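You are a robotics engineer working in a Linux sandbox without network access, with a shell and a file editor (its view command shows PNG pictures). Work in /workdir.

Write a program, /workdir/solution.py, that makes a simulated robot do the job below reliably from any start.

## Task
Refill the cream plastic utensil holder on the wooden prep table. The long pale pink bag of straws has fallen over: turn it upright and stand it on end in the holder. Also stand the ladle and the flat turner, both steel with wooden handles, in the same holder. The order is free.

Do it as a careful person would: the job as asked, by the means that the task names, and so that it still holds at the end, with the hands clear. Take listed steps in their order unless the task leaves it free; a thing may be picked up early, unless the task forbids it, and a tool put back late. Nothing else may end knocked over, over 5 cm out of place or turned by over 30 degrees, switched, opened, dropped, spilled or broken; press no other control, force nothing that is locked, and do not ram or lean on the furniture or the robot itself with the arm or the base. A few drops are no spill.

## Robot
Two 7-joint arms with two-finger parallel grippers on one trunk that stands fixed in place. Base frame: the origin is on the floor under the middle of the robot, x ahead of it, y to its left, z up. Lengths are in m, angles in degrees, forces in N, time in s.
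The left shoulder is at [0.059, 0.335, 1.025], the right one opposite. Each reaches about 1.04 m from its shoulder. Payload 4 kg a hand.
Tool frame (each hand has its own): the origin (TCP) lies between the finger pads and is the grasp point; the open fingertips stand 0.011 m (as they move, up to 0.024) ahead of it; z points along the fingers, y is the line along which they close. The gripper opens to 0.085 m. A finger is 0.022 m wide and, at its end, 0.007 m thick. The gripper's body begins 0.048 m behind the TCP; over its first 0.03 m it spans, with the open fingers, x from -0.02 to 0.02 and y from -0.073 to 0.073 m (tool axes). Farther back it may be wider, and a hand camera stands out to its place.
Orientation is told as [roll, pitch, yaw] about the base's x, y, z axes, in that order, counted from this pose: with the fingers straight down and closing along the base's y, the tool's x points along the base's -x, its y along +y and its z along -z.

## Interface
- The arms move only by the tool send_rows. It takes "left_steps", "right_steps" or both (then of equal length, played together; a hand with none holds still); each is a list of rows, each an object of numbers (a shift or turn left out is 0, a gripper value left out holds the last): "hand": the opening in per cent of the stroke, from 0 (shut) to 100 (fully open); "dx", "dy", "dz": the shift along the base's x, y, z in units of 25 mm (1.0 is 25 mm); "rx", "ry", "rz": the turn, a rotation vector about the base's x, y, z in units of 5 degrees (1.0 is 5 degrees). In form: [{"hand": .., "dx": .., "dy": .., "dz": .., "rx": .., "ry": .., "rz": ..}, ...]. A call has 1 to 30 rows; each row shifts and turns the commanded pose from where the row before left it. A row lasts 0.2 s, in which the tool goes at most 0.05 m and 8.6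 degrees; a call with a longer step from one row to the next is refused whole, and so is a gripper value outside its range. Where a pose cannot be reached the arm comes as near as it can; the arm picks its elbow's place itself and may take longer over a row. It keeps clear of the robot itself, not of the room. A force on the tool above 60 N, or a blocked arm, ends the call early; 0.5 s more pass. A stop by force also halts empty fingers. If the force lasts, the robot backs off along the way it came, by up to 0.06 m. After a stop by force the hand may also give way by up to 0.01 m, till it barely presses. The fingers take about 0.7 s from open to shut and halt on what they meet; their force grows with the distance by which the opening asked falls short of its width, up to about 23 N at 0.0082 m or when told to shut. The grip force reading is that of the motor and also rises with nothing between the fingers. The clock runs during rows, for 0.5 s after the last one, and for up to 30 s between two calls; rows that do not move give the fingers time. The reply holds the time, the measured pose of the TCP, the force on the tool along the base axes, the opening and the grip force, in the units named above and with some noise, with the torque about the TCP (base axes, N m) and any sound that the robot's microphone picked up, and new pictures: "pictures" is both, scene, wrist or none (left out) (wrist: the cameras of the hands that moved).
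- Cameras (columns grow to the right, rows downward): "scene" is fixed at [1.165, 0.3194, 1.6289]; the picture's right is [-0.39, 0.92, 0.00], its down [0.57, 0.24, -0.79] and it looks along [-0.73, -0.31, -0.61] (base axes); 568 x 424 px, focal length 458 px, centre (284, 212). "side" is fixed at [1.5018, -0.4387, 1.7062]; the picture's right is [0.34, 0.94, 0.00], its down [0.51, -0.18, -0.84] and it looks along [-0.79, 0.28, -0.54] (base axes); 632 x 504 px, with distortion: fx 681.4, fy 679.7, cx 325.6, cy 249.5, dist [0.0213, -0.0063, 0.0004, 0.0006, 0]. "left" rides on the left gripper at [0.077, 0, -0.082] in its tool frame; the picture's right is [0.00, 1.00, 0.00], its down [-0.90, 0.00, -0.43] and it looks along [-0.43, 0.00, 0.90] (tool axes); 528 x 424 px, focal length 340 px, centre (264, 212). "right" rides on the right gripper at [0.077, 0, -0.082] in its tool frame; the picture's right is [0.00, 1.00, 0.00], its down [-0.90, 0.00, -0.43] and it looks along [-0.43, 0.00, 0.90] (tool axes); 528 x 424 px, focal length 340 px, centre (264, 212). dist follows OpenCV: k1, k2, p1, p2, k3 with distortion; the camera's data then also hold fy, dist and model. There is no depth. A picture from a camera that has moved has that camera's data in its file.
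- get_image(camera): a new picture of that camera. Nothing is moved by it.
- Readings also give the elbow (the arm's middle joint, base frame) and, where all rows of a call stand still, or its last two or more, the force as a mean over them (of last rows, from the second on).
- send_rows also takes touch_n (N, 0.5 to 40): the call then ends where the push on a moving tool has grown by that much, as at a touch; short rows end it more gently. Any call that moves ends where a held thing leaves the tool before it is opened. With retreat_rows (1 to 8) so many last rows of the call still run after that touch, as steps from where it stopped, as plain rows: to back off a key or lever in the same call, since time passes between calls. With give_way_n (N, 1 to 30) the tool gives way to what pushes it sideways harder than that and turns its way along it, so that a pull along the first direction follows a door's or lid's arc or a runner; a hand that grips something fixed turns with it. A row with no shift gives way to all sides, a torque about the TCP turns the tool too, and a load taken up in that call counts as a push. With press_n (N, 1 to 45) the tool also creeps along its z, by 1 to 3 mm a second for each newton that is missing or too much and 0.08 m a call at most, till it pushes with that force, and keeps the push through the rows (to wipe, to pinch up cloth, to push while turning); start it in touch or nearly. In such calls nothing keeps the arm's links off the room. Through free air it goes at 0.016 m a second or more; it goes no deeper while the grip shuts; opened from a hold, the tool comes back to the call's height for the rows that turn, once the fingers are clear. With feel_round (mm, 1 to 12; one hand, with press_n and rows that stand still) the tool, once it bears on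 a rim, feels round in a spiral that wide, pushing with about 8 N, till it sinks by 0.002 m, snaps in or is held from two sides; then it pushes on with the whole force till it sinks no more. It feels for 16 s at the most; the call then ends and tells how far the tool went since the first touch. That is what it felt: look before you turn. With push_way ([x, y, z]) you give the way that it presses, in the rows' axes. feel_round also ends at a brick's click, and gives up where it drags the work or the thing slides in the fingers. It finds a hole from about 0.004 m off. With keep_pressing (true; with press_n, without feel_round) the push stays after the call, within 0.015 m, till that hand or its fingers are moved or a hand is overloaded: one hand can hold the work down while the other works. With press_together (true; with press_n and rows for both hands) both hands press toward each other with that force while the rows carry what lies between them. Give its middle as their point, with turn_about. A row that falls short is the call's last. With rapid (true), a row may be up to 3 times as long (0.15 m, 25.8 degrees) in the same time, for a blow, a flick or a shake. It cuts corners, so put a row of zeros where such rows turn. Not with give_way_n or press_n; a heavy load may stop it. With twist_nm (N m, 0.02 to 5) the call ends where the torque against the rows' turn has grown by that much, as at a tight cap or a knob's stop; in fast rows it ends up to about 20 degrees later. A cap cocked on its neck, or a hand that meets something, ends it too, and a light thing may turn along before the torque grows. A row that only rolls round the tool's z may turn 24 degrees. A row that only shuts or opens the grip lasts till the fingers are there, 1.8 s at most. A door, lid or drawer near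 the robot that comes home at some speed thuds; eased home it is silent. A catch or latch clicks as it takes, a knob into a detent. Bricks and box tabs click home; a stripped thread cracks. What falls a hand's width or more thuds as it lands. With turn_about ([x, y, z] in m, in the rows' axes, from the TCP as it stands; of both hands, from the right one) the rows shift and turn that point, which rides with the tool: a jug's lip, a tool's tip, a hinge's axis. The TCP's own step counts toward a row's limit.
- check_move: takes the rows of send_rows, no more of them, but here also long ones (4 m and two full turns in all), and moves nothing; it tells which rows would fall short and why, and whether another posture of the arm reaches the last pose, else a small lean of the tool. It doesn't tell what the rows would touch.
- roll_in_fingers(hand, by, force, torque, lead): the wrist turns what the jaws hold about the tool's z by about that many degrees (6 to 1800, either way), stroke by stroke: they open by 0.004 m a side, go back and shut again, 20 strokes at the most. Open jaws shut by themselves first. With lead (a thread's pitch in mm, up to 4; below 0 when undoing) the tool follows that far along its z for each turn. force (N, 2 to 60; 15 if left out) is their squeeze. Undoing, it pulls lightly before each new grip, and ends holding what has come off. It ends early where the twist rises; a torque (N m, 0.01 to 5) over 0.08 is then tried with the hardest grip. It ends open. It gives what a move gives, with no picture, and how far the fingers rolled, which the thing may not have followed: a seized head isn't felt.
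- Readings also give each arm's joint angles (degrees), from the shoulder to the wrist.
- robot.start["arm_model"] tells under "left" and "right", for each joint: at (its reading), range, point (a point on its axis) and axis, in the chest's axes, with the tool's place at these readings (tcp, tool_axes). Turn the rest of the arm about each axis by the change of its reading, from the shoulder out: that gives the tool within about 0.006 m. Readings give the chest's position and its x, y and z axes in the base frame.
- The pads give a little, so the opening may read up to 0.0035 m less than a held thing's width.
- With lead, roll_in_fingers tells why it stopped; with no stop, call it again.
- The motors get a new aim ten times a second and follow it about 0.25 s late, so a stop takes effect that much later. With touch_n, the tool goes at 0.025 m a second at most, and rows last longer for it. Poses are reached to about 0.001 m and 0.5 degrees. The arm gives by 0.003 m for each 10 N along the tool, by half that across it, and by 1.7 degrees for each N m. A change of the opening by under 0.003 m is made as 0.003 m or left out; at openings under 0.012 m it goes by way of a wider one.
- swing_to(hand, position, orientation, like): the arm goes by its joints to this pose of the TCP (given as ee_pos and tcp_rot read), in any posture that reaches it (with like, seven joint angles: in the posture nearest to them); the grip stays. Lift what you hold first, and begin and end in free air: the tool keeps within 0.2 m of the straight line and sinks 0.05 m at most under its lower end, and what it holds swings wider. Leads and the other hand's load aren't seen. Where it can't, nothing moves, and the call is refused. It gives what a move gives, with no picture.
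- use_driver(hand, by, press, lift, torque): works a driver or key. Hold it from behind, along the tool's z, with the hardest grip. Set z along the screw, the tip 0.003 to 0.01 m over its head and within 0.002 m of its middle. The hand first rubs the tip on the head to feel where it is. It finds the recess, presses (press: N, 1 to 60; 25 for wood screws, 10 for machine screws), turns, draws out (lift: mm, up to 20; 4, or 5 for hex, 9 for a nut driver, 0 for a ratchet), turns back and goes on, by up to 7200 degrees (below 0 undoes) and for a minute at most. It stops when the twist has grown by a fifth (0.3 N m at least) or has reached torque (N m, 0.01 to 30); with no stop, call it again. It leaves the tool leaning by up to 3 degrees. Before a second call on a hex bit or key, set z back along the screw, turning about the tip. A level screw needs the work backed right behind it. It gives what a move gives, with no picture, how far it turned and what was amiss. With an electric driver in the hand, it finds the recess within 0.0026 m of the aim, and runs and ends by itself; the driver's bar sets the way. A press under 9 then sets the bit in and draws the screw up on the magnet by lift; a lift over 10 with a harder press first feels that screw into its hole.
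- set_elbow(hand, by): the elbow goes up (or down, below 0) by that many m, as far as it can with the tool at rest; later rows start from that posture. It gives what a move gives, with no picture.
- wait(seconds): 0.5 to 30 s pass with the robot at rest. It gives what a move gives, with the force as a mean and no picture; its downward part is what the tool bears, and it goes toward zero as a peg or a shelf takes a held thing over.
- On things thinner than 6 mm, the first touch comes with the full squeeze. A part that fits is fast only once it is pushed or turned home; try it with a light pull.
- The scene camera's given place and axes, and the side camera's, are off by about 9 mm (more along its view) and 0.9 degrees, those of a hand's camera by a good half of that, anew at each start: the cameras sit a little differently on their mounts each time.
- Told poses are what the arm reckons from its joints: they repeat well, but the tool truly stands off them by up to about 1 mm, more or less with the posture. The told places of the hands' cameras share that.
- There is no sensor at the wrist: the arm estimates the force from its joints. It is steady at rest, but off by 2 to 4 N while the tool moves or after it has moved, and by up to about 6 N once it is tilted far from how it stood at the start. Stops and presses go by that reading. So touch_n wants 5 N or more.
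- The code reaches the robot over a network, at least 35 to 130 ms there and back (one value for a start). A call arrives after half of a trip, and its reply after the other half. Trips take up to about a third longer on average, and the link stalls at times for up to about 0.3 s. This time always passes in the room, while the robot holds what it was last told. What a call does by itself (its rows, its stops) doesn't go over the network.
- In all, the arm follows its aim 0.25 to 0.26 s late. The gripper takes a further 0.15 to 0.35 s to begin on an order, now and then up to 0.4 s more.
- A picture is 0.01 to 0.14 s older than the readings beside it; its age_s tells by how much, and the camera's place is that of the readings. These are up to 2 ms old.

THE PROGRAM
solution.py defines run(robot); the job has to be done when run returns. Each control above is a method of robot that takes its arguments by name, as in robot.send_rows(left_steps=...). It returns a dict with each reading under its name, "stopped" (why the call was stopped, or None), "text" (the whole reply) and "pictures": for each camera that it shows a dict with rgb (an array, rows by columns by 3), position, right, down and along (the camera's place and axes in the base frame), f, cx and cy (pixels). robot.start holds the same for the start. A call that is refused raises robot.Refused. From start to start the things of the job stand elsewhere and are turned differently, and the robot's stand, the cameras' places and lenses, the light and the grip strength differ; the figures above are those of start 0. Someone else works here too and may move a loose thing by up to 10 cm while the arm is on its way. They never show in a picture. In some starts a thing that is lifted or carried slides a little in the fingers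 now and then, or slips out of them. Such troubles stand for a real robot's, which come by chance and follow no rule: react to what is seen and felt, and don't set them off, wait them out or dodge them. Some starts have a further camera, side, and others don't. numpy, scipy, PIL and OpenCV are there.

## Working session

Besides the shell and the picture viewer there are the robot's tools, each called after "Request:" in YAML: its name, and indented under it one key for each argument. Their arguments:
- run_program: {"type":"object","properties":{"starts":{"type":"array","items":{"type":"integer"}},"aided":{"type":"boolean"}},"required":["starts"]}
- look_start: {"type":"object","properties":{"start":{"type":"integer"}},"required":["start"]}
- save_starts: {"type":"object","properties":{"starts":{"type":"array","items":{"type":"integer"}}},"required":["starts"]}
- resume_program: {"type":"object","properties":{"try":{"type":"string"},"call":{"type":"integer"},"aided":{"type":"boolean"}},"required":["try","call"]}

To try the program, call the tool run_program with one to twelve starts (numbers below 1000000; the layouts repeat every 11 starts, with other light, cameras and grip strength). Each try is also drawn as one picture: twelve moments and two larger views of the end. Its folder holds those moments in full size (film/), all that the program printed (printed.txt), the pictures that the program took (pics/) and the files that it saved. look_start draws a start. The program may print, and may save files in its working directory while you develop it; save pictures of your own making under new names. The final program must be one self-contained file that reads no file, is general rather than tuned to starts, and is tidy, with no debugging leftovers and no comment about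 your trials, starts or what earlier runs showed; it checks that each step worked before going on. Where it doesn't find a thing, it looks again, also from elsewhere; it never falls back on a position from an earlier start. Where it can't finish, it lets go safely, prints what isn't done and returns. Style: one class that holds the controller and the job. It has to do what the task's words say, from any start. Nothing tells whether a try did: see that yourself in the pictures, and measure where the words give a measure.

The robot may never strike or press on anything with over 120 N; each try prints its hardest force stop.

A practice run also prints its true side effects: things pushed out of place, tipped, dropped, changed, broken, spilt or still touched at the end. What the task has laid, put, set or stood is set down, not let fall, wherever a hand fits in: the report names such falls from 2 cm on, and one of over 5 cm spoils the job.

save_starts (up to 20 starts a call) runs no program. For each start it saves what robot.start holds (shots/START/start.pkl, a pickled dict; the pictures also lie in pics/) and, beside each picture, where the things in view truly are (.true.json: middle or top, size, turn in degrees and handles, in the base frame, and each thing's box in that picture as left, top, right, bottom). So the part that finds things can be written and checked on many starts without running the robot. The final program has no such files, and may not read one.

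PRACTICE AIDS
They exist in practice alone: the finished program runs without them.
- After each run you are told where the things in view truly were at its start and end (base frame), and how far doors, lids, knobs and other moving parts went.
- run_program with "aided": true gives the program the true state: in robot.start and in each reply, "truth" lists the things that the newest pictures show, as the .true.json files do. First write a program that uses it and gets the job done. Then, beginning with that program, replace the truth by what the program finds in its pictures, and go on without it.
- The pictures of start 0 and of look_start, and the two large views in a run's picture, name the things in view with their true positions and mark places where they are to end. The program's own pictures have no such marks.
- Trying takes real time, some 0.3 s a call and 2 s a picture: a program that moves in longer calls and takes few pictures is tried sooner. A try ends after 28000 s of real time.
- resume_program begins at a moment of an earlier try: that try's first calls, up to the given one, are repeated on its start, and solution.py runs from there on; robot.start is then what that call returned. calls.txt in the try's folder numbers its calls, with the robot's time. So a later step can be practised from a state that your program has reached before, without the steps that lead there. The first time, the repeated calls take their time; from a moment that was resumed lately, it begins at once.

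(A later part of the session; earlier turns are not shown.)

```bash
cd /workdir/dev; cat p1_move.py
```

```text
class Refill:
    """Finds the things, plans and makes the arms' moves, and sees the job through."""

    def __init__(self, robot):
        self.robot = robot
        self.now = dict(robot.start)
        self.arms = {hand: {key: np.array(value) for key, value in model.items()}
                     for hand, model in robot.start["arm_model"].items()}
        self.mount_error = {camera: np.eye(4) for camera in (*HANDS, "scene")}
        self.table = USUAL_TABLE_HEIGHT
        self.cells = np.mgrid[0.25:0.9:CELL, -0.8:0.8:CELL, :1].reshape(3, -1, 640).transpose(1, 2, 0)
        self.table_edge = None
        self.clutter = np.empty((0, 3))
        self.holder = None
        self.lying = {}
        self.inside = {}
        self.straws = np.empty((0, 3))
        self.order = list(LENGTH)
        self.standing = set()
        self.grasps_tried = []
        self.blocked = []
        self.holding = None
        self.trail = []
        self.log = []  # DEV
        self.began = __import__("time").time()  # DEV

    def trace(self, *words):  # DEV
        print("%.0f" % self.now["clock"], *[np.round(w, 3) if isinstance(w, (float, np.floating, np.ndarray)) else w for w in words])  # DEV
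#DEV
    # ---------------------------------------------------------------- moving

    def pose(self, hand):
        pose = shift(self.now[hand + "_ee_pos"])
        angles = Rotation.from_euler("xyz", self.now[hand + "_tcp_rot"], degrees=True)
        pose[:3, :3] = angles.as_matrix() @ FINGERS_DOWN
        return pose

    def joints(self, hand):
        return np.array(self.now[hand + "_joint angles"], float)

    def opening(self, hand):
        return self.now[hand + "_opening"]

    def rows(self, hand, poses):
        """The rows that lead a hand from where it is through the poses."""
        rows = []
        for start, end in zip([self.pose(hand), *poses], poses):
            move, spin = difference(start, end)
            values = np.r_[move / 0.025, np.degrees(spin) / 5].tolist()
            rows.append(dict(zip(("dx", "dy", "dz", "rx", "ry", "rz"), values)))
        return rows

    def in_reach(self, hand, poses):
        reply = self.robot.check_move(**{hand + "_steps": self.rows(hand, list(poses))})
        if "fall short" in reply["text"]: self.trace("short", reply["text"])  # DEV
        return "fall short" not in reply["text"]

    def play(self, paths, pace, opening=None, **options):
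        """Lead each hand through its poses in even steps. Returns why it was stopped, or None."""
        steps = {}
        for hand, poses in paths.items():
            poses = [self.pose(hand), *poses]
            run = np.cumsum([0] + [max(np.linalg.norm(move) / 0.05, np.linalg.norm(spin) / 0.15, 1e-6)
                                   for move, spin in map(difference, poses, poses[1:])])
            marks = np.linspace(0, run[-1], int(run[-1] / pace) + 2)[1:]
            legs = np.clip(np.searchsorted(run, marks), 1, len(run) - 1)
            steps[hand] = [blend(poses[i - 1], poses[i], (mark - run[i - 1]) / (run[i] - run[i - 1]))
                           for i, mark in zip(legs, marks)]
        count = max(map(len, steps.values())) + 1
        for first in range(0, count, 30):
            rows = {hand + "_steps": self.rows(hand, (poses + poses[-1:] * count)[:count][first:][:30])
                    for hand, poses in steps.items()}
            if opening is not None:
                for hand_rows in rows.values():
                    hand_rows[0]["hand"] = 100 * opening / STROKE
            self.now.update(self.robot.send_rows(**rows, **options))
            if self.now["stopped"]:
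                self.trace("stopped", self.now["stopped"][:110])  # DEV
                return self.now["stopped"]
        return None

    def move(self, hand, poses, pace=0.85, opening=None):
        """Move through free air; anything but a clean arrival is an error."""
        if not self.in_reach(hand, poses):
            raise RuntimeError("the arm cannot go the planned way")
        if self.holding:
            self.trail += [self.pose(hand), *poses[:-1]]
        stopped = self.play({hand: poses}, pace, opening)
        self.trace("  moved", hand, self.pose(hand)[:3, 3], self.joints(hand).round(), self.opening(hand))  # DEV
        if stopped or np.linalg.norm(difference(self.pose(hand), poses[-1])[0]) > 0.01:
            raise RuntimeError(stopped or "the hand fell short")

    def feel(self, hand, pose):
        """Move slowly to a pose. Returns how far from it a touch has stopped the hand."""
        for force in (TOUCH, TOUCH + 2, TOUCH + 2):
            before = self.pose(hand)
            stopped = self.play({hand: [pose]}, 0.1, touch_n=force)
            if not stopped or np.linalg.norm(difference(before, self.pose(hand))[0]) < 0.004:
                break
            if np.linalg.norm(difference(self.pose(hand), pose)[0]) < 0.02:
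                break
        self.trace("  felt", hand, self.pose(hand)[:3, 3], difference(self.pose(hand), pose)[0], self.now[hand + "_force"])  # DEV
        return np.linalg.norm(difference(self.pose(hand), pose)[0])

    def grip(self, hand, opening):
        self.now.update(self.robot.send_rows(**{hand + "_steps": [{"hand": 100 * opening / STROKE}]}))
        self.trace("  grip", hand, opening, self.opening(hand), self.now[hand + "_grasp_force"])  # DEV

    @staticmethod
    def tour_pose(hand, position, yaw, pitch):
        pose = turn(Z, yaw, position) @ frame(position, -Z, -X) @ turn(Y, pitch)
        mirror = np.diag([1, 1 if hand == "left" else -1, 1, 1])
        return mirror @ pose @ mirror

    def rise(self, hand, height):
        """Lift a hand straight up to a height above the table, unless it is there already."""
        pose = self.pose(hand)
        if pose[2, 3] < self.table + height - 0.02:
            self.play({hand: [raised(pose, self.table + height - pose[2, 3])]}, 0.85)

    def travel(self, hand, goals, keep_off=()):
        """Take an empty hand to the best of some (pose, cost) where it is clear of given points."""
        other = spatial.cKDTree(self.way_so_far(OTHER[hand])["swept"])
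        avoided = spatial.cKDTree(np.array([*other.data, *keep_off]))
        options = [([goal], cost, {}) for goal, cost in goals
                   if avoided.query(place(goal, np.outer([0, -0.1, -0.2, -0.3], Z)))[0].min() > 0.18]
        for way in self.extend([self.way_so_far(hand)], lambda _: options):
            if apart(self.pose(hand), way["end"]) < 0.02:
                return True
            if (other.query(way["swept"][6:])[0].min() > 0.15 and avoided.query(way["swept"][-6:])[0].min() > 0.17
                    and self.in_reach(hand, way["legs"][0])):
                return not self.play({hand: way["legs"][0]}, 0.85, STROKE)
        return False

    def rest(self):
        """Bring the empty hands to their own sides, with the arms in their most relaxed posture."""
        for hand in HANDS:
            self.rise(hand, 0.36)
        for hand in sorted(HANDS, key=lambda hand: -abs(self.pose(hand)[1, 3])):
            goal = self.tour_pose(hand, *TOUR[0])
            if not self.travel(hand, [(goal, 0)]) or np.abs(self.joints(hand) - REST).max() > 35:
                self.rise(hand, 0.36 if apart(self.pose(hand), goal) < 0.03 else 0.46)
                angles = Rotation.from_matrix(goal[:3, :3] @ FINGERS_DOWN).as_euler("xyz", True)
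                self.now.update(self.robot.swing_to(hand=hand, position=goal[:3, 3].tolist(),
                                                    orientation=angles.tolist(), like=REST))
            if self.opening(hand) < STROKE - 0.003:
                self.grip(hand, STROKE)

    # ---------------------------------------------------------------- the arms' reach

    def chain(self, hand, joints):
        """For rows of joint angles: a point on each axis, the axes, and the tool's pose."""
        arm = self.arms[hand]
        spin = np.tile(np.eye(3), (len(joints), 1, 1))
        offset = np.array(self.robot.start["chest position"])
        points, axes = [], []
        for angle, point, axis in zip(np.radians(joints - arm["at"]).T, arm["point"], unit(arm["axis"])):
            points.append(spin @ point + offset)
            axes.append(spin @ axis)
            spin = spin @ Rotation.from_rotvec(np.outer(angle, axis)).as_matrix()
            offset = points[-1] - spin @ point
        tool = np.tile(np.eye(4), (len(joints), 1, 1))
        tool[:, :3, :3], tool[:, :3, 3] = spin @ arm["tool_axes"].T, spin @ arm["tcp"] + offset
        return np.stack(points, 1), np.stack(axes, 1), tool

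    def reach_step(self, hand, joints, targets, wish=0):
        """The change of the joints, nearest to the wished one, that takes the tool to the targets.

        Also returns how far the tool is from them now.
        """
        points, axes, tool = self.chain(hand, joints)
        twist = Rotation.from_matrix(targets[:, :3, :3] @ tool[:, :3, :3].transpose(0, 2, 1))
        error = np.c_[(targets - tool)[:, :3, 3], 0.3 * twist.as_rotvec()]
        slopes = np.concatenate([np.cross(axes, tool[:, None, :3, 3] - points), 0.3 * axes], 2)
        gram = slopes.transpose(0, 2, 1) @ slopes + 1e-4 * np.eye(6)
        wish = np.radians(wish + 0 * joints)[..., None]
        change = wish + slopes @ np.linalg.solve(gram, error[..., None] - slopes.transpose(0, 2, 1) @ wish)
        return np.degrees(change[..., 0]), np.linalg.norm(error, axis=1)

    def postures(self, hand, joints, goals, roll_first):
        """For each row of joint angles, the nearest posture that reaches its goal, or comes near it.

        With roll_first, the last joint begins by taking up the turn about the tool's own axis.
        """
        low, high = self.arms[hand]["range"].T
        _, axes, tool = self.chain(hand, joints)
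        spin = Rotation.from_matrix(goals[:, :3, :3] @ tool[:, :3, :3].transpose(0, 2, 1)).as_quat()
        end = joints.copy()
        end[:, 6] += roll_first * 2 * np.degrees(np.arctan2((spin[:, :3] * axes[:, 6]).sum(1), spin[:, 3]))
        for _ in range(25):
            change = self.reach_step(hand, end, goals, 0.3 * (joints - end) * (np.arange(7) < 6))[0]
            end += change * np.minimum(1, 20 / np.abs(change).max(1, keepdims=True).clip(1))
            end[:, 6] = (end[:, 6] + 180) % 360 - 180
            end[:, :6] = end[:, :6].clip(low[:6], high[:6])
        return end

    def skeleton(self, hand, joints):
        """For rows of joint angles: six points from the elbow to the TCP."""
        points, _, tool = self.chain(hand, joints)
        elbow, wrist, tcp = points[:, 3], points[:, 5], tool[:, :3, 3]
        return np.stack([elbow, (elbow + wrist) / 2, wrist, (2 * wrist + tcp) / 3,
                         (wrist + 2 * tcp) / 3, tcp], 1)

    def follow(self, hand, joints, paths):
        """Foresee how an arm tracks each of many paths, moving its joints as little as it can.

        Returns the last joint angles, a cost for the strain on the way (infinite where the arm
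        fails or comes near the trunk or the table) and the points that the arm sweeps.
        """
        low, high = self.arms[hand]["range"].T
        strain, swept = np.zeros(len(paths)), []
        for targets in paths.transpose(1, 0, 2, 3):
            for share in (1 / 3, 1 / 2, 1, 1, 1):
                change, miss = self.reach_step(hand, joints, targets)
                joints = np.clip(joints + share * change, low, high)
            spare = np.minimum(joints - low, high - joints)
            room = np.minimum(spare.min(1), (joints[:, 3] - low[3]) / 2)
            arm = self.skeleton(hand, joints)
            sound = ((miss < 0.003) & (room > 3) & (arm[:, :3, 2].min(1) > self.table + 0.25)
                     & (np.linalg.norm(arm[..., :2], axis=2).min(1) > 0.11))
            cost = np.maximum(0, 1 - room / 20) ** 2 + 3 * np.maximum(0, self.table + 0.45 - arm[:, 0, 2])
            strain = np.maximum(strain, np.where(sound, cost, np.inf))
            swept.append(arm)
        return joints, strain, np.concatenate(swept, 1)

    def way_so_far(self, hand):
        """The empty way, which begins and ends where the hand is."""
        return {"hand": hand, "end": self.pose(hand), "joints": self.joints(hand), "legs": [],
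                "swept": self.skeleton(hand, self.joints(hand)[None])[0], "cost": 0}

    def extend(self, ways, options, held=None):
        """Lengthen ways of one hand by a leg that the arm can follow and that touches nothing.

        options(way) lists (poses, cost, notes): the hand travels to the first of the poses and
        then passes straight through the others. Returns the best few new ways, cheapest first.
        """
        trials = [dict(way, **notes, start=way["end"], poses=np.array(poses), cost=way["cost"] + cost)
                  for way in ways for poses, cost, notes in options(way)]
        if not trials:
            return []
        hand, joints = ways[0]["hand"], np.array([trial["joints"] for trial in trials])
        straight = np.array([trial["poses"] for trial in trials])
        ends = np.array([self.postures(hand, joints, straight[:, 0], roll) for roll in (False, True)])
        effort = np.abs(ends - joints).max(2) / 600
        outlook = effort + [self.follow(hand, end, straight)[1] for end in ends]
        better = outlook.argmin(0), np.arange(len(trials))
        ends, effort, outlook = ends[better], effort[better], outlook[better] + [way["cost"] for way in trials]
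        candidates = []
        for i in np.argsort(outlook)[:min(16, np.isfinite(outlook).sum())]:
            route = self.chain(hand, np.linspace(joints[i], ends[i], WAYPOINTS + 1)[1:])[2]
            route[-1] = straight[i, 0]
            trial = trials[i]
            trial["body"] = np.r_[HAND_CORNERS, place(trial["grip"], SURFACE[held][::3])] if held else HAND_CORNERS
            for poses, toll in detours(trial["start"], route, trial["body"], self.arms[hand]["point"][1]):
                candidates.append((i, np.r_[poses, straight[i, 1:]], trial["cost"] + effort[i] + toll))
        if not candidates:
            return []
        origins, paths, costs = map(np.array, zip(*candidates))
        ends, strain, swept = self.follow(hand, joints[origins], paths)
        if held:
            grips = np.array([trials[i]["grip"] for i in origins])
            costs = costs + self.harm_of_drop(held, paths @ grips[:, None])
        distance = distance_field(self.obstacles(held))
        best = {}
        for k in np.argsort(costs + strain)[:np.isfinite(strain).sum()]:
            way = trials[origins[k]]
            if origins[k] not in best and self.is_clear(way, paths[k, :WAYPOINTS], distance):
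                best[origins[k]] = dict(way, end=paths[k, -1], joints=ends[k], cost=costs[k] + strain[k],
                                        legs=way["legs"] + [paths[k]], swept=np.r_[way["swept"], swept[k]])
        if held and getattr(self, "diag", 0): print(*[(hand, trials[i].get("shape"), round(bearing(straight[i, 0, :3, 2])), round(outlook[i], 2), int(np.isfinite(strain[origins == i]).sum()), round(best[i]["cost"], 2) if i in best else None, joints[i].round()) for i in dict.fromkeys(origins)], sep="\n")  # DEV
        return list(best.values())

    def harm_of_drop(self, name, paths):
        """For rows of a held thing's poses, a cost for passing over the floor or over other things."""
        middles = (paths @ [0, 0, LENGTH[name] / 2, 1])[..., :2]
        costs = 1.5 * ~self.over_table(middles, 0.02)
        if len(self.clutter):
            costs = costs + 0.7 * (spatial.cKDTree(self.clutter[:, :2]).query(middles)[0] < 0.03)
        return costs.mean(1) + 0.2 * costs.max(1)

    @staticmethod
    def is_clear(way, route, distance):
        """Whether the hand, and what it holds, keep their distance from the obstacles on a route."""
        points = np.array([place(pose, way["body"]) for pose in (way["start"], *route)])
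        gaps = distance(np.concatenate([points, (points[1:] + points[:-1]) / 2])).min(1)
        return gaps.min() >= min(0.025, gaps[0], gaps[WAYPOINTS])
```

```bash
cd /workdir/dev; cat p2_see.py
```

```text
    # ---------------------------------------------------------------- pictures

    def look(self, camera):
        reply = self.robot.get_image(camera=camera)
        self.log.append(dict(cam=camera, pic=reply["pictures"][camera], truth=reply.get("truth"), holder=self.holder, by=__import__("sys")._getframe(1).f_code.co_name, holding=self.holding, st={k: v for k, v in self.now.items() if k not in ("pictures", "text")}))  # DEV
        return self.make_view(camera, reply["pictures"][camera])

    def make_view(self, camera, picture):
        """A picture with its camera's corrected pose and the maps that the finders use."""
        told = shift(picture["position"])
        told[:3, :3] = np.c_[picture["right"], picture["down"], picture["along"]]
        view = {"camera": camera, "rgb": picture["rgb"], "pose": told @ self.mount_error[camera],
                "f": picture["f"], "centre": np.array([picture["cx"], picture["cy"]]) - 0.5}
        view["clear"] = np.float32(self.hands_in(view) == 0)
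        logs = np.log(cv2.GaussianBlur(np.float32(picture["rgb"]), (0, 0), 0.8) + 8)
        light, red, blue = logs[..., 1], logs[..., 0] - logs[..., 1], logs[..., 2] - logs[..., 1]
        view["colour"] = np.dstack([light, 2 * red, 2 * blue])
        view["edges"] = self.edge_tensor(view["colour"])
        lit, blown = (light > np.log(60)) & (red < 0.6), logs[..., 0] > np.log(255)
        wood = lit & ((red > 0.1) | blown) & (red + blue < 0.05) & (blue < -0.15)
        tint = np.median(np.r_[red[wood & ~blown], np.full(2000, WOOD_RED)]) - WOOD_RED
        pink = lit & (red - tint > 0.04) & (blue > -0.13) & (red - tint + blue > 0.06)
        view["wood"], view["pink"] = np.float32(wood), np.float32(pink)
        view["pale"] = np.float32(pink | (blown & (blue > -0.05)))
        view["grey"] = np.float32(lit * np.clip((0.4 - np.abs(red - blue)) / 0.25, 0, 1))
        darker, redder, bluer = (channel - np.median(channel[wood] if wood.any() else channel)
                                 for channel in (-light, red, blue))
        strange = ((darker > 0.9) | (redder > 0.3) | ((darker > 0.5) & (redder < 0.03))
                   | ((redder < -0.07) & ((darker > 0.15) | (bluer < 0))))
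        view["clutter"] = cv2.morphologyEx(np.float32(strange), cv2.MORPH_CLOSE, np.ones((9, 9)))
        return view

    def hands_in(self, view):
        """The mask of what the two hands hide in a view."""
        mask = np.zeros(view["rgb"].shape[:2], np.uint8)
        for hand in HANDS:
            if hand == view["camera"]:
                half, tip = self.opening(hand) / 2, fingertip(self.opening(hand))
                finger = np.r_[box((-0.012, 0.012), (half, half + 0.014), (tip, tip - 0.04)),
                               box((-0.02, 0.02), (half, half + 0.035), (tip - 0.04,)),
                               box((-0.02, 0.02), (0.005, 0.075), (-0.06,))]
                tool = view["pose"] @ np.linalg.inv(CAMERA_MOUNT @ self.mount_error[hand])
                parts = [place(tool, finger * [1, side, 1]) for side in (1, -1)]
            else:
                parts = [place(self.pose(hand), box(*span.T)) for span in gripper_boxes(self.opening(hand))]
            for part in parts:
                mask |= silhouette(view, part)
        return cv2.dilate(mask, np.ones((9, 9)))

    @staticmethod
    def edge_tensor(colour):
        """The products (xx, xy, yy) of the colour gradients, summed over the channels."""
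        across = cv2.Sobel(colour, cv2.CV_32F, 1, 0, scale=1 / 8)
        down = cv2.Sobel(colour, cv2.CV_32F, 0, 1, scale=1 / 8)
        return np.dstack([(across ** 2).sum(2), (across * down).sum(2), (down ** 2).sum(2)])

    def calibrate(self, hand, views):
        """Find how the camera sits on its mount from features that several views share."""
        sift, features = cv2.SIFT_create(contrastThreshold=0.015), []
        for view in views:
            mask = cv2.erode(np.uint8(view["clear"]), np.ones((31, 31)))
            spots, codes = sift.detectAndCompute(cv2.cvtColor(view["rgb"], cv2.COLOR_RGB2GRAY), mask)
            rays = (np.array([spot.pt for spot in spots]) - view["centre"]) / view["f"]
            features.append((np.c_[rays, np.ones(len(rays))], codes))
        matches = [(i, j, features[i][0][best.queryIdx], features[j][0][best.trainIdx])
                   for i, j in itertools.combinations(range(len(views)), 2)
                   for best, second in cv2.BFMatcher().knnMatch(features[i][1], features[j][1], k=2)
                   if best.distance < 0.75 * second.distance]
        first, second, rays_first, rays_second = map(np.array, zip(*matches))
        poses = np.array([view["pose"] for view in views])

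        def error_pose(values):
            pose = shift(values[:3])
            pose[:3, :3] = Rotation.from_rotvec(values[3:]).as_matrix()
            return pose

        def misses(values):
            true = poses @ error_pose(values)
            one = np.einsum("nij,nj->ni", true[first, :3, :3], rays_first)
            other = np.einsum("nij,nj->ni", true[second, :3, :3], rays_second)
            baseline = true[second, :3, 3] - true[first, :3, 3]
            normals = np.c_[np.cross(baseline, one), np.cross(baseline, other)]
            return views[0]["f"] * (normals[:, :3] * other).sum(1) / np.linalg.norm(normals, axis=1)

        values = np.zeros(6)
        for pixels in (5, 2, 0.7, 0.4):
            keep = np.abs(misses(values)) < 5 * pixels
            values = optimize.least_squares(lambda v: np.r_[misses(v)[keep], 50 * v], values,
                                            loss="cauchy", f_scale=pixels, x_scale=0.01).x
        self.mount_error[hand] = self.mount_error[hand] @ error_pose(values)
        for view in views:
            view["pose"] = view["pose"] @ error_pose(values)

    def align_scene_camera(self):
        """Shift the fixed camera so that it sees the holder where the hand cameras found it."""
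        view = self.look("scene")
        right, down = view["pose"][:3, :2].T
        starts = [shift(a * right + b * down) @ self.holder
                  for a, b in itertools.product(np.linspace(-0.03, 0.03, 7), repeat=2)]
        support, seen = self.best_fit([view], "holder", starts, lambda _: self.shifts(right, down))
        offset = view["pose"][:3, :3].T @ (self.holder[:3, 3] - seen[:3, 3])
        self.trace("scene", support, offset)  # DEV
        self.mount_error["scene"] = self.mount_error["scene"] @ shift(offset)

    @staticmethod
    def without(view, parts):
        """The view with some convex parts masked."""
        hidden = np.zeros(view["clear"].shape, np.uint8)
        for part in parts:
            hidden |= silhouette(view, part)
        return dict(view, clear=view["clear"] * (cv2.dilate(hidden, np.ones((5, 5))) == 0))

    def without_holder(self, view):
        return self.without(view, [place(self.holder, PARTS["holder"][0])])

    def in_sight(self, view, points):
        """Which of the points are outside the holder, or to be seen through its mouth."""
        local = place(np.linalg.inv(self.holder), points)
        rays = between(self.holder, view["pose"])[:3, 3] - local
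        at_rim = local + rays * (RIM - local[..., 2:]) / np.maximum(rays[..., 2:], 1e-3)
        within = (np.abs(local) < [*OUTER, RIM]).all(-1)
        return ~within | (np.abs(at_rim[..., :2]) < INNER - 0.002).all(-1)

    def from_above(self, views, height, read):
        """The mean of what read(view, pixels) gives over a level plane, and the views per cell."""
        cells = self.cells + (self.table + height) * Z
        total, count = 0, 0
        for view in views:
            pixels = project(view, cells)
            seen = cv2.erode(np.float32(sample(view["clear"], pixels) > 0.99), np.ones((3, 3)))
            total = total + np.atleast_3d(read(view, pixels)) * seen[..., None]
            count = count + seen
        return total / np.maximum(count, 1)[..., None], count

    def sweep(self, views, height, edges, tones, yaws):
        """The best few places (spot, yaw) for a flat pattern of edges and grey or coloured spots.

        edges holds (x, y, bearing of the edge) and tones (x, y, weight of greyness).
        """
        def read(view, pixels):
            xx, xy, yy = cv2.split(self.edge_tensor(sample(view["colour"], pixels)))
            strength = xx + yy + 0.03 ** 2
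            return np.dstack([(xx - yy) / strength, 2 * xy / strength, sample(view["grey"], pixels)])

        maps = cv2.split(cv2.GaussianBlur(self.from_above(views, height, read)[0], (0, 0), 0.7))
        half = int(np.hypot(*np.r_[edges, tones][:, :2].T).max() / CELL) + 2
        best = np.full(maps[0].shape, -np.inf)
        best_yaw = np.zeros_like(best)
        for yaw in yaws:
            doubled = np.radians(2 * (edges[:, 2] + yaw))
            layers = ((edges, np.cos(doubled) / len(edges)), (edges, -np.sin(doubled) / len(edges)),
                      (tones, tones[:, 2]))
            score = 0
            for image, (spots, weights) in zip(maps, layers):
                kernel = np.zeros((2 * half + 1, 2 * half + 1), np.float32)
                index = np.rint(spots[:, :2] @ turn(Z, yaw)[:2, :2].T / CELL).astype(int) + half
                np.add.at(kernel, tuple(index.T), weights)
                score = score + cv2.filter2D(image, -1, kernel, borderType=cv2.BORDER_CONSTANT)
            best_yaw[score > best] = yaw
            best = np.maximum(best, score)
        peaks = np.argwhere(best == ndimage.maximum_filter(best, 9))
        peaks = peaks[np.argsort(-best[tuple(peaks.T)])[:5]]
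        return [(self.cells[i, j] + self.table * Z, best_yaw[i, j]) for i, j in peaks]

    @staticmethod
    def outline(view, name, pose):
        """Points along the outline of each part of a thing, their image normals and their parts."""
        points, normals, owners = [], [], []
        for index, part in enumerate(PARTS[name]):
            corners = place(pose, part)
            corners = corners[cv2.convexHull(project(view, corners), returnPoints=False)[:, 0]]
            loop = np.r_[corners, corners[:1]]
            run = np.r_[0, np.cumsum(np.linalg.norm(np.diff(loop, axis=0), axis=1))]
            stops = np.arange(0.002, run[-1] * (ahead_of(view, loop).min() > 0), 0.005)
            points.append(np.column_stack([np.interp(stops, run, axis) for axis in loop.T]))
            along = np.diff(project(view, loop), axis=0)[np.searchsorted(run, stops) - 1]
            normals.append(unit(along[:, ::-1] * [1, -1] + 1e-9))
            owners.append(np.full(len(stops), index))
        return np.concatenate(points), np.concatenate(normals), np.concatenate(owners)

    def fit_edges(self, views, name, pose, twists, reaches):
        """Pull a thing's outline onto the pictures' edges, moving it only by the given twists.

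        A twist is (shift, rotation, point turned about). Returns the pose and, for each part, how
        many points of its outline lie on an edge and how many are visible.
        """
        for reach in reaches:
            offsets = np.arange(-reach, reach + 0.1, 0.5)
            found = [np.empty((0, 3 + len(twists)))]
            for view in views:
                points, normals, owners = self.outline(view, name, pose)
                if not len(points):
                    continue
                pixels = project(view, points)
                probes = pixels[:, None] + offsets[:, None] * normals[:, None]
                nx, ny = normals.T
                tensor = sample(view["edges"], probes)
                across = (tensor * np.c_[nx * nx, 2 * nx * ny, ny * ny][:, None]).sum(2)
                edge = np.sqrt(np.maximum(2 * across - tensor[..., 0] - tensor[..., 2], 0))
                crest = (edge > np.roll(edge, 1, 1)) & (edge >= np.roll(edge, -1, 1))
                crest[:, [0, -1]] = False
                merit = crest * edge / (edge + 0.03) * np.exp(-(offsets / reach) ** 2)
                best = merit.argmax(1)
                strength = (crest * edge)[np.arange(len(best)), best]
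                slopes = [((project(view, points + 1e-3 * (move + np.cross(spin, points - about)))
                            - pixels) * normals).sum(1) * 1e3 for move, spin, about in twists]
                seen = sample(view["clear"], probes).min(1) > 0.99
                if name != "holder":
                    deep = np.abs(place(np.linalg.inv(self.holder), points)) < [*OUTER, RIM / 2]
                    seen &= self.in_sight(view, points) & ~deep.all(1)
                found.append(np.column_stack([offsets[best], strength, owners, *slopes])[seen])
            found = np.concatenate(found)
            miss, strength, owners, slopes = *found[:, :3].T, found[:, 3:]
            steps = np.zeros(len(twists))
            for _ in range(5):
                left = miss - slopes @ steps
                weight = strength ** 2 / (strength ** 2 + 0.02 ** 2) / (1 + (4 * left / reach) ** 2)
                steps = np.linalg.solve(slopes.T * weight @ slopes + 1e3 * np.eye(len(twists)),
                                        slopes.T * weight @ miss)
            for step, (move, spin, about) in zip(steps, twists):
                motion = turn(spin, np.degrees(step), about) if spin.any() else shift(step * move)
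                pose = motion @ pose
        hit = (np.abs(left) < 1.3) & (strength > 0.012)
        return pose, np.array([(hit[owners == part].sum(), (owners == part).sum())
                               for part in range(len(PARTS[name]))])

    def best_fit(self, views, name, starts, twists, credit=lambda pose: 1):
        """The best fit from any of the starting poses: how well the edges bear it out, and its pose."""
        def fitted(pose, reaches):
            pose, counts = self.fit_edges(views, name, pose, twists(pose), reaches)
            hits, seen = counts[counts[:, 1] >= min(12, counts[:, 1].max())].T
            shares = hits / np.maximum(seen, 20)
            return min(shares.mean(), 1.5 * shares.min(), hits.sum() / 40) * credit(pose), pose

        if len(starts) > 6:
            rough = sorted((fitted(pose, (8, 4, 2)) for pose in starts), key=lambda fit: -fit[0])
            starts = [pose for _, pose in rough[:6]]
        return max((fitted(pose, (10, 6, 4, 3, 2, 2)) for pose in starts), key=lambda fit: fit[0])

    @staticmethod
    def shifts(*ways):
        return [(way, 0 * way, 0 * way) for way in ways]

    def flat_twists(self, pose):
        """The ways in which a thing can move on the table."""
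        return self.shifts(X, Y) + [(0 * Z, Z, place(pose, 0.15 * Z))]

    def free_twists(self, pose):
        """All the ways in which a thing can move."""
        return self.shifts(X, Y, Z) + [(0 * Z, axis, place(pose, 0.15 * Z)) for axis in (X, Y, Z)]

    def pink_points(self, views, points):
        """Those of a grid of points that two views or more show as pink, and none as anything else."""
        points, pink, seen = points.reshape(len(points), -1, 3), 0, 0
        for view in views:
            pixels = project(view, points)
            clear = (sample(view["clear"], pixels) > 0.99) & self.in_sight(view, points)
            pink, seen = pink + clear * (sample(view["pink"], pixels) > 0.5), seen + clear
        return points[(pink == seen) & (pink >= 2)]

    # ---------------------------------------------------------------- finding things

    def find_holder(self, views):
        """Update the holder's pose, unless few views merely bear it out. Returns how far it has moved."""
        def credit(pose):
            return 1 if old is None else 1 - min(0.5, 4 * np.linalg.norm((pose - old)[:3, 3])) / len(views) ** 0.5

        old = self.holder
        support, pose = (0, None) if old is None else self.best_fit(views, "holder", [old], self.flat_twists)
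        if support < 0.7:
            a, b = (OUTER + INNER) / 2
            edges = np.array([(x, y, 0) for x in np.linspace(-0.065, 0.065, 27) for y in (-b, b)]
                             + [(x, y, 90) for y in np.linspace(-0.04, 0.04, 17) for x in (-a, a)])
            tones = np.array([(x, y, 0.3 / len(edges)) for x, y, _ in edges])
            starts = [frame(spot, Z, level(yaw))
                      for spot, yaw in self.sweep(views, RIM, edges, tones, range(0, 180, 5))]
            support, pose = max((support, pose), self.best_fit(views, "holder", starts, self.flat_twists, credit),
                                key=lambda fit: fit[0])
        self.trace("holder", support, pose[:3, 3], bearing(pose[:3, 0]))  # DEV
        if support < 0.4:
            raise RuntimeError("the holder is not to be seen")
        if old is not None and pose[:3, 0] @ old[:3, 0] < 0:
            pose = pose @ turn(Z, 180)
        moved = np.inf if old is None else apart(old, pose)
        if len(views) > 2 or moved > MOVED:
            self.holder = pose
        return moved

    def find_table(self, views):
        """Measure the table's height under the holder, and its outline."""
        self.holder = self.fit_edges(views, "holder", self.holder, self.shifts(X, Y, Z), (6, 3, 2))[0]
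        self.table = self.holder[2, 3]
        wood, count = self.from_above(map(self.without_holder, views), 0,
                                      lambda view, pixels: sample(view["wood"], pixels))
        top = self.cells[ndimage.binary_opening((wood[..., 0] > 0.7) & (count > 1), iterations=8)]
        corners = cv2.boxPoints(cv2.minAreaRect(np.float32(top[:, :2])))
        self.table_edge = spatial.ConvexHull(corners).equations
        self.trace("table", self.table)  # DEV

    def over_table(self, points, margin):
        return (points[..., :2] @ self.table_edge[:, :2].T + self.table_edge[:, 2]).max(-1) < -margin

    def utensil_fits(self, views, height):
        """Fits (support, pose, name) to whatever looks like a handle and shaft at a given height."""
        wood, shaft = np.linspace(0.005, 0.095, 19), np.linspace(-0.11, -0.005, 22)
        edges = np.array([(x, y, 0) for x in wood for y in (-0.009, 0.009)]
                         + [(x, y, 0) for x in shaft for y in (-0.004, 0.004)])
        tones = np.array([(x, 0, 1 / 44) for x in shaft] + [(x, 0, -1 / 76) for x in wood]
                         + [(x, y, -1 / 176) for x in shaft for y in (-0.012, 0.012)])
        places = self.sweep(views, height, edges, tones, range(0, 360, 4))
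        for (spot, yaw), (name, face) in itertools.product(places, LYING_FACES):
            pose = frame(spot + (height - 0.001) * Z, level(yaw), face * Z)
            pose = pose @ shift((HANDLE_LENGTH - LENGTH[name]) * Z)
            if face < 0:
                pose = pose @ turn(Y, 4.8, LENGTH[name] * Z)
            support, pose = self.best_fit(views, name, [pose], self.flat_twists)
            yield support, pose, name
            if 0.15 < support < 0.8:
                support, pose = self.best_fit(views, name, [pose], self.free_twists)
                if place(pose, SURFACE[name])[:, 2].min() > self.table - 0.005:
                    yield support - 0.08, pose, name

    def find_utensils(self, views, wanted):
        """The poses of the utensils that lie on the table, or on something low, by name."""
        views, fits, found = [self.without_holder(view) for view in views], [], {}
        for height in (0.005, 0.017, 0.03):
            if set(wanted) <= set(found):
                break
            fits, found = fits + list(self.utensil_fits(views, height)), {}
            for support, pose, name in sorted(fits, key=lambda fit: -fit[0]):
                taken = any(np.linalg.norm((pose - other)[:3, 3]) < 0.04 for other in found.values())
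                if support > 0.55 and name not in found and not taken:
                    found[name] = pose
                    self.trace(name, support, pose[2, 0], place(pose, LENGTH[name] / 2 * Z), bearing(-pose[:3, 2]))  # DEV
        return found

    def find_bag(self, views, guess=None):
        """The pose of the bag lying on the table, or None. Its empty, paler end is the top.

        With a guess, a part of the bag will do, and the guess stands in for a top that is hidden.
        """
        def read(view, pixels):
            pale = sample(view["pale"], pixels)
            pinkness = sample(view["colour"], pixels)[..., 1:].sum(2).clip(0)
            return np.dstack([pale, pale * (0.03 + pinkness)])

        maps, count = self.from_above([self.without_holder(view) for view in views], 0.018, read)
        mask = ndimage.binary_closing((maps[..., 0] > 0.5) & self.over_table(self.cells, 0))
        labels = ndimage.label(ndimage.binary_opening(mask, iterations=2))[0]
        shortest = 0.14 if guess is None else 0.06
        for label in np.argsort(-np.bincount(labels.ravel())[1:])[:5] + 1:
            spots = self.cells[labels == label] + (self.table + 0.015) * Z
            along = np.linalg.svd(spots - spots.mean(0), full_matrices=False)[2][0]
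            run = spots @ along
            low, high = np.percentile(run, [0.5, 99.5])
            fuller = np.average(run, weights=maps[labels == label][:, 1]) - (low + high) / 2
            if shortest < high - low < 0.23 and 0.025 < len(spots) * CELL ** 2 / (high - low) < 0.08:
                if (-fuller if guess is None else along @ guess[:3, 2]) < 0:
                    along, run, high = -along, -run, -low
                top = spots[run > high - 0.04].mean(0)
                top += (high + 0.012 - top @ along) * along
                around_top = np.linalg.norm((self.cells - top)[..., :2], axis=2) < 0.012
                if guess is not None and not count[around_top].all():
                    top += ((place(guess, LENGTH["bag"] * Z) - top) @ along) * along
                self.trace("bag", np.ptp(run), fuller, top - 0.095 * along, bearing(along))  # DEV
                return frame(top - LENGTH["bag"] * along, along, Z)
        return None

    def find_clutter(self, views):
        """Points that fill the other things on the table: what the views do not see through."""
        spots = self.cells[::4, ::4].reshape(-1, 3)
        spots = spots[self.over_table(spots, 0.01)]
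        points = spots[:, None] + (self.table + np.arange(0.01, 0.26, 0.02))[:, None] * Z
        hits, seen = 0, 0
        for view in map(self.without_holder, views):
            known = sum(silhouette(view, place(pose, part))
                        for name, pose in self.lying.items() for part in PARTS[name])
            clutter = view["clutter"] * (cv2.dilate(np.uint8(known + 0 * view["clear"]), np.ones((9, 9))) == 0)
            pixels = project(view, points)
            clear = sample(view["clear"], pixels) > 0.99
            hits, seen = hits + clear * (sample(clutter, pixels) > 0.5), seen + clear
        solid = (seen > 0) & (hits >= 0.75 * seen)
        solid &= (np.cumsum(~solid, axis=1) <= 3) & (solid & (seen >= 3)).any(1)[:, None]
        return points[np.cumsum(solid[:, ::-1], axis=1)[:, ::-1] > 0]

    def find_in_hand(self, views, name, hand, grip):
        """How a utensil sits in the fingers now: it may have slid or swung between the pads."""
        tool = self.pose(hand)
        pads, hinge = place(tool, 0.018 * Z), tool[:3, 1]

        def twists(pose):
            return self.shifts(pose[:3, 0], pose[:3, 2]) + [(0 * Z, hinge, pads)]

        def credit(pose):
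            return 1 - min(0.25, 5 * apart(tool @ grip, pose))

        support, pose = self.best_fit(views, name, [tool @ grip], twists)
        if support < 0.65:
            starts = [turn(hinge, angle, pads) @ tool @ grip @ shift(slide * Z)
                      for angle in range(-45, 46, 3) for slide in (-0.03, -0.015, 0, 0.015)]
            support, pose = max((support, pose), self.best_fit(views, name, starts, twists, credit),
                                key=lambda fit: fit[0])
        self.trace("in hand", name, support, between(tool @ grip, pose)[:3, 3], np.degrees(difference(tool @ grip, pose)[1] @ hinge))  # DEV
        return between(tool, pose) if support > 0.35 else None

    def find_bag_in_air(self, views, centre):
        """Points in the part of the bag that is outside the holder, near the given place."""
        grid = np.mgrid[-0.16:0.16:0.005, -0.16:0.16:0.005, -0.25:0.05:0.005].transpose(1, 2, 3, 0)
        points = self.pink_points(views, centre + grid)
        inside = np.abs(place(np.linalg.inv(self.holder), points)) < [*OUTER, RIM + 0.005]
        return points[~inside.all(1)]

    def find_bag_inside(self, views):
        """Points in the holder's frame that fill the bag, as far as the views show it in there."""
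        stems = [place(self.holder @ pose, part) for name, pose in self.inside.items()
                 for part in PARTS[name][:2]]
        grid = np.mgrid[-0.068:0.069:0.004, -0.044:0.045:0.004, 0.03:0.2:0.006].transpose(1, 2, 3, 0)
        points = self.pink_points([self.without(view, stems) for view in views], place(self.holder, grid))
        return place(np.linalg.inv(self.holder), points)

    def find_utensil_inside(self, views, name):
        """A utensil's pose in the holder's frame if the views show it standing there, else None."""
        def twists(pose):
            top = place(pose, (LENGTH[name] - 0.04) * Z)
            return self.shifts(X, Y) + [(0 * Z, axis, top) for axis in (X, Y, pose[:3, 2])]

        def credit(pose):
            spots = place(pose, np.outer(LENGTH[name] - np.linspace(0.03, 0.095, 14), Z))[None]
            wood = [sample(view["wood"], pixels := project(view, spots))[
                (sample(view["clear"], pixels) > 0.99) & self.in_sight(view, spots)] for view in views]
            share = np.concatenate(wood).sum() / max(14, sum(map(len, wood)))
            return self.is_free(name, between(self.holder, pose)) * min(1, share / 0.9) ** 3

        def fitted(starts):
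            support, pose = self.best_fit(views, name, self.holder @ np.array(starts), twists, credit)
            return support, between(self.holder, pose)

        support, pose = fitted([self.inside[name]]) if name in self.inside else (-1, None)
        if support < 0.6:
            rim = SURFACE["holder"][SURFACE["holder"][:, 2] > RIM - 0.001][::2] * [0.88, 0.82, 1]
            feet = [np.array([x, y, FLOOR]) for x in (-0.035, 0, 0.035) for y in (-0.018, 0.018)]
            starts = [frame(foot, spot - foot, spot / [3, 1, np.inf]) for spot in rim for foot in feet]
            support, pose = max((support, pose), fitted(starts), key=lambda fit: fit[0])
        self.trace(name, "in holder", support, pose[:3, 3], pose[:3, 2])  # DEV
        return pose if support > 0.45 else None

    def is_free(self, name, pose):
        """Whether a utensil's pose is in the holder, and not that of the other one seen in there."""
        spot = place(pose, 0.25 * Z)
        return (np.abs(pose[:2, 3]) < INNER + 0.01).all() and all(
            np.linalg.norm(place(self.inside[other], 0.25 * Z) - spot) > 0.008
            for other in self.standing if other not in (name, "bag"))
```

```bash
cd /workdir/dev; cat p3_plan.py; cat build.py
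```

```text
    # ---------------------------------------------------------------- planning

    def obstacles(self, *left_out):
        """Points on everything that is known to be on the table, but for the named things."""
        poses = {name: self.holder @ pose for name, pose in self.inside.items()}
        poses.update(self.lying, holder=self.holder)
        return np.concatenate([self.clutter] + [place(pose, SURFACE[name]) for name, pose in poses.items()
                                                if name not in left_out and pose is not None])

    def grasp(self, name, pose, distance, tilt, camera_side):
        """The tool's pose with the fingertips round a lying thing, at a distance from its top."""
        along = unit(pose[:3, 2] * [1, 1, 0])
        spot = place(pose, (LENGTH[name] - distance) * Z) - (0.011 if name == "bag" else 0.002) * Z
        tool = turn(np.cross(Z, along), tilt, spot) @ frame(spot + TIPS, -Z, camera_side * along)
        return raised(tool, 0.011 * np.sin(np.radians(abs(tilt))))

    def top_grasps(self, name):
        """Grasps (distance, tilt, camera side, cost) by which a thing can be stood in the holder."""
        if name == "bag":
            return [(0.023, 15, 1, 0), (0.021, 8, 1, 0.2), (0.019, 0, 1, 0.5)]
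        return [(0.035, tilt, side, (tilt - 10) ** 2 / 1000 + 0.2 * (side < 0))
                for tilt, side in ((20, 1), (30, 1), (10, 1), (0, 1), (30, -1), (20, -1), (10, -1))]

    def middle_grasps(self, name):
        """Grasps by which a thing can be laid down elsewhere."""
        distances = (0.1, 0.08, 0.12, 0.06, 0.14) if name == "bag" else (0.085, 0.05, 0.02, 0.13, 0.17)
        return [(distance, tilt, side, 0.15 * rank + abs(tilt) / 100)
                for rank, distance in enumerate(distances) for tilt in (0, 15, -15) for side in (1, -1)]

    def picks(self, name, pose, grasps, least_gap):
        """The options for taking up a lying thing. A grasp that has been tried before costs more."""
        options, obstacles = [], self.obstacles(name)
        for *shape, cost in grasps:
            tool = self.grasp(name, pose, *shape)
            gap = clearance(tool, APPROACH[name], obstacles)
            cost += 0.2 * self.grasps_tried.count((name, *shape))
            if gap > least_gap:
                options.append(([raised(tool, HOVER), tool, raised(tool, HOVER)],
                                cost + 40 * max(0, 0.025 - gap),
                                {"shape": tuple(shape), "grip": between(tool, pose)}))
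        return sorted(options, key=lambda option: option[1])[:7]

    def slots(self, name):
        """Poses in the holder's frame in which a thing will stay standing, each with a cost.

        The bag stands at one end. A utensil stands on its head at the other end and leans on a
        long wall; the ladle leans best with its bowl open to the middle, and toward a corner.
        """
        if name == "bag":
            return [(turn(Z, end) @ shift([0.0435, 0, RIM - 0.022]) @ turn(Y, 5)
                     @ frame(-0.171 * Z, Z, -X), 0) for end in (0, 180)]
        poses = {(wall, swing, face, along): self.leaning(name, wall, swing, face, along)
                 for wall, swing, face, along in itertools.product(
                     (1, -1), (0, 15, -15, 30, -30), (1, -1), np.linspace(-0.034, 0.034, 9))}
        costs = {key: self.crowding(name, pose) + abs(key[1]) / 100 + 0.4 * (pose[2, 2] < 0.98)
                 for key, pose in poses.items()}
        least, best = min(costs.values()), {}
        for key, pose in poses.items():
            blocked = sum(np.linalg.norm(foot - pose[:2, 3]) < 0.015 for foot in self.blocked)
            cost = costs[key] - least + blocked
            if costs[key] < least + 1.5 and cost < best.get(key[:3], (None, np.inf))[1]:
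                best[key[:3]] = pose, cost
        return list(best.values())

    @staticmethod
    def leaning(name, wall, swing, face, along):
        """The pose of a utensil that stands in the holder and leans on one of its long walls."""
        outward = level(90 * wall + swing)
        lean = 5 if name == "turner" else 7 if face < 0 else 13
        pose = turn(np.cross(Z, outward), lean) @ frame(0 * Z, Z, face * outward)
        pose = turn(Y, 3 * np.sign(along) * (name == "ladle")) @ pose
        pose = raised(pose, FLOOR - place(pose, SURFACE[name])[:, 2].min())
        at_rim = place(pose, box((-0.004, 0.004), (-0.009, 0.009), (RIM - pose[2, 3],)))
        pose[:2, 3] = along, wall * (INNER[1] - 0.0015 - (wall * at_rim[:, 1]).max())
        return pose

    def crowding(self, name, pose):
        """A cost for what a utensil's head comes close to on its way down to a pose in the holder."""
        points = place(pose, SURFACE[name])
        head = points[points[:, 2] < 0.08, :2]
        cost = 200 * max(0, 0.005 - (INNER - np.abs(head)).min()) + 8 * (0.034 - abs(pose[0, 3]))
        others = [(place(known, SURFACE[other]), 2.5) for other, known in self.inside.items()]
        for spots, weight in (*others, (self.straws, 5)):
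            if len(spots):
                gaps = spatial.distance.cdist(head, spots[:, :2]).min(1)
                nearness = np.clip(1.3 - gaps / 0.007, 0, 1)
                cost += nearness.max() + weight * nearness.mean()
        return cost

    def insertions(self, name, grip, slots):
        """The options for standing a held thing in the holder and drawing the hand away."""
        obstacles = self.obstacles(name, "holder" if name == "bag" else None)
        options = []
        for slot, cost in slots:
            tool = self.holder @ slot @ np.linalg.inv(grip)
            entry, last = (tool @ BAG_ENTRY, tool @ BAG_EXIT) if name == "bag" else (tool, tool)
            poses = [raised(entry, ENTRY), raised(entry, ENTRY / 2), tool, raised(last, CLEAR), raised(tool, LEAVE)]
            gap = min(clearance(pose, 0.045, obstacles) for pose in poses[2:4])
            near_wall = (tool[:3, 2] * [1, 1, 0]) @ (self.holder @ slot)[:3, 2] < 0
            if gap > 0.003:
                options.append((poses, cost + 40 * max(0, 0.012 - gap) + (name == "ladle" and near_wall),
                                {"slot": slot, "grip": grip}))
        return options

    def free_places(self, name):
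        """Poses near a lying thing, nearest first, in which there would be room round its top."""
        pose, obstacles = self.lying[name], self.obstacles(name)
        ground = spatial.cKDTree(obstacles[:, :2])
        middle, steps = place(pose, LENGTH[name] / 2 * Z), np.linspace(-0.21, 0.21, 15)
        changes = [(5 * np.hypot(x, y) + 5 * max(x, 0) + abs(yaw) / 200, x, y, yaw)
                   for x, y, yaw in itertools.product(steps, steps, range(-150, 181, 30))]
        for cost, x, y, yaw in sorted(changes)[1:]:
            laid = shift([x, y, 0]) @ turn(Z, yaw, middle) @ pose
            points = place(laid, SURFACE[name][::4])
            gaps = (clearance(self.grasp(name, laid, *grasp[:3]), APPROACH[name], obstacles)
                    for grasp in self.top_grasps(name)[:3])
            if (self.over_table(points, 0.02).all() and np.abs(points[:, 1]).max() < 0.62
                    and ground.query(points[:, :2])[0].min() > 0.02 and any(gap > 0.025 for gap in gaps)):
                yield laid, cost

    def better_places(self, name, slots):
        """Those of the free places from which a hand could stand the thing in the holder."""
        for laid, cost in itertools.islice(self.free_places(name), 60):
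            if ways := self.ways_in(name, laid, slots):
                yield laid, cost + min(way["cost"] for way in ways)

    def layings(self, name, grip, places):
        """The options for laying a held thing down at one of the places."""
        obstacles, options = self.obstacles(name), []
        for laid, cost in places:
            tool = laid @ np.linalg.inv(grip)
            gap = clearance(tool, APPROACH[name], obstacles)
            if gap > 0.005:
                options.append(([raised(tool, HOVER), tool, raised(tool, HOVER)],
                                cost + 40 * max(0, 0.025 - gap), {"laid": laid}))
        return options

    def viewpoints(self, target, distance, elevations):
        """Tool poses whose camera looks at the target, upright or upside down."""
        for yaw, elevation, roll in itertools.product(range(0, 360, 15), elevations, (1, -1)):
            back = turn(level(yaw - 90), elevation)[:3, :3] @ level(yaw)
            camera = frame(target + distance * back, -back, roll * level(yaw + 90))
            yield camera @ np.linalg.inv(CAMERA_MOUNT)

    def post_watcher(self, way):
        """Put the idle hand where its camera sees the holder, and the held thing from the side."""
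        hand, hinge = OTHER[way["hand"]], way["end"][:3, 1]
        for distance in (0.46, 0.6):
            goals = []
            for tool in self.viewpoints(place(self.holder, (RIM + 0.05) * Z), distance, (20, 32, 44)):
                side_on = abs(np.cross(Z, tool[:3, 1]) @ hinge) if "slot" in way else 1
                goals.append((tool, 3 * max(0, 0.75 - side_on)))
            if self.travel(hand, goals, way["swept"]):
                return True
        return False

    def choose(self, ways):
        """The best of the ways that is within reach, with the other hand posted to watch."""
        for way in sorted(ways, key=lambda way: way["cost"])[:8]:
            if self.post_watcher(way) and self.in_reach(way["hand"], np.concatenate(way["legs"])):
                self.trace("watch", self.pose(OTHER[way["hand"]])[:3, 3], self.pose(OTHER[way["hand"]])[:3, 2], np.cross(Z, self.pose(OTHER[way["hand"]])[:3, 1]) @ way["end"][:3, 1])  # DEV
                self.trace("way", way["hand"], way["cost"], way.get("shape"), "heading", bearing(way["end"][:3, 2]), way["slot"][:3, 3] if "slot" in way else place(way["laid"], 0.12 * Z))  # DEV
                return way
        return None

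    def ways(self, name, picks, options):
        """Each hand's best whole ways: to one of the picks, then to one of options(way)."""
        ways = []
        for hand, side in zip(HANDS, (1, -1)):
            own = [(poses, cost + 5 * max(0, -side * poses[1][1, 3]), notes) for poses, cost, notes in picks]
            ways += self.extend(self.extend([self.way_so_far(hand)], lambda _: own), options, name)
        return ways

    def ways_in(self, name, pose, slots):
        """The ways to take a thing that lies at a pose by its top and to stand it in the holder."""
        def options(way):
            return self.insertions(name, BAG_GRIP if name == "bag" else way["grip"], slots)

        return self.ways(name, self.picks(name, pose, self.top_grasps(name), 0.012), options)
"""python3 build.py final | dev [skip names...]"""
import sys,os
d=os.path.dirname(os.path.abspath(__file__))
def source(mode,skip=()):
    s=''.join(open(f'{d}/{p}.py').read() for p in ('p0_head','p1_move','p2_see','p3_plan','p4_job'))
    if mode=='final': return ''.join(l for l in s.splitlines(True) if '# DEV' not in l and not l.startswith('#DEV'))
    return s+f'''

SKIP={tuple(skip)!r}
def dev_run(robot):
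    import sys, pickle, builtins, traceback
    out=open('trace.txt','w'); said=[]
    def pr(*a):
        builtins.print(*a,file=out,flush=True)
        if not str(a[0]).isdigit(): builtins.print(int(job.now['clock']),str(a[0])[:150])
    globals()['print']=pr
    job=Refill(robot)
    try: job.work()
    except Exception: builtins.print(traceback.format_exc()[-900:])
    finally:
        job.trace('real',__import__('time').time()-job.began)
        pickle.dump(dict(log=job.log,mount=job.mount_error,start=robot.start,table=job.table,clutter=job.clutter,edge=job.table_edge),open('log.pkl','wb'))
'''
if __name__=='__main__': open(d+'/../solution.py','w').write(source(sys.argv[1],sys.argv[2:]))
```

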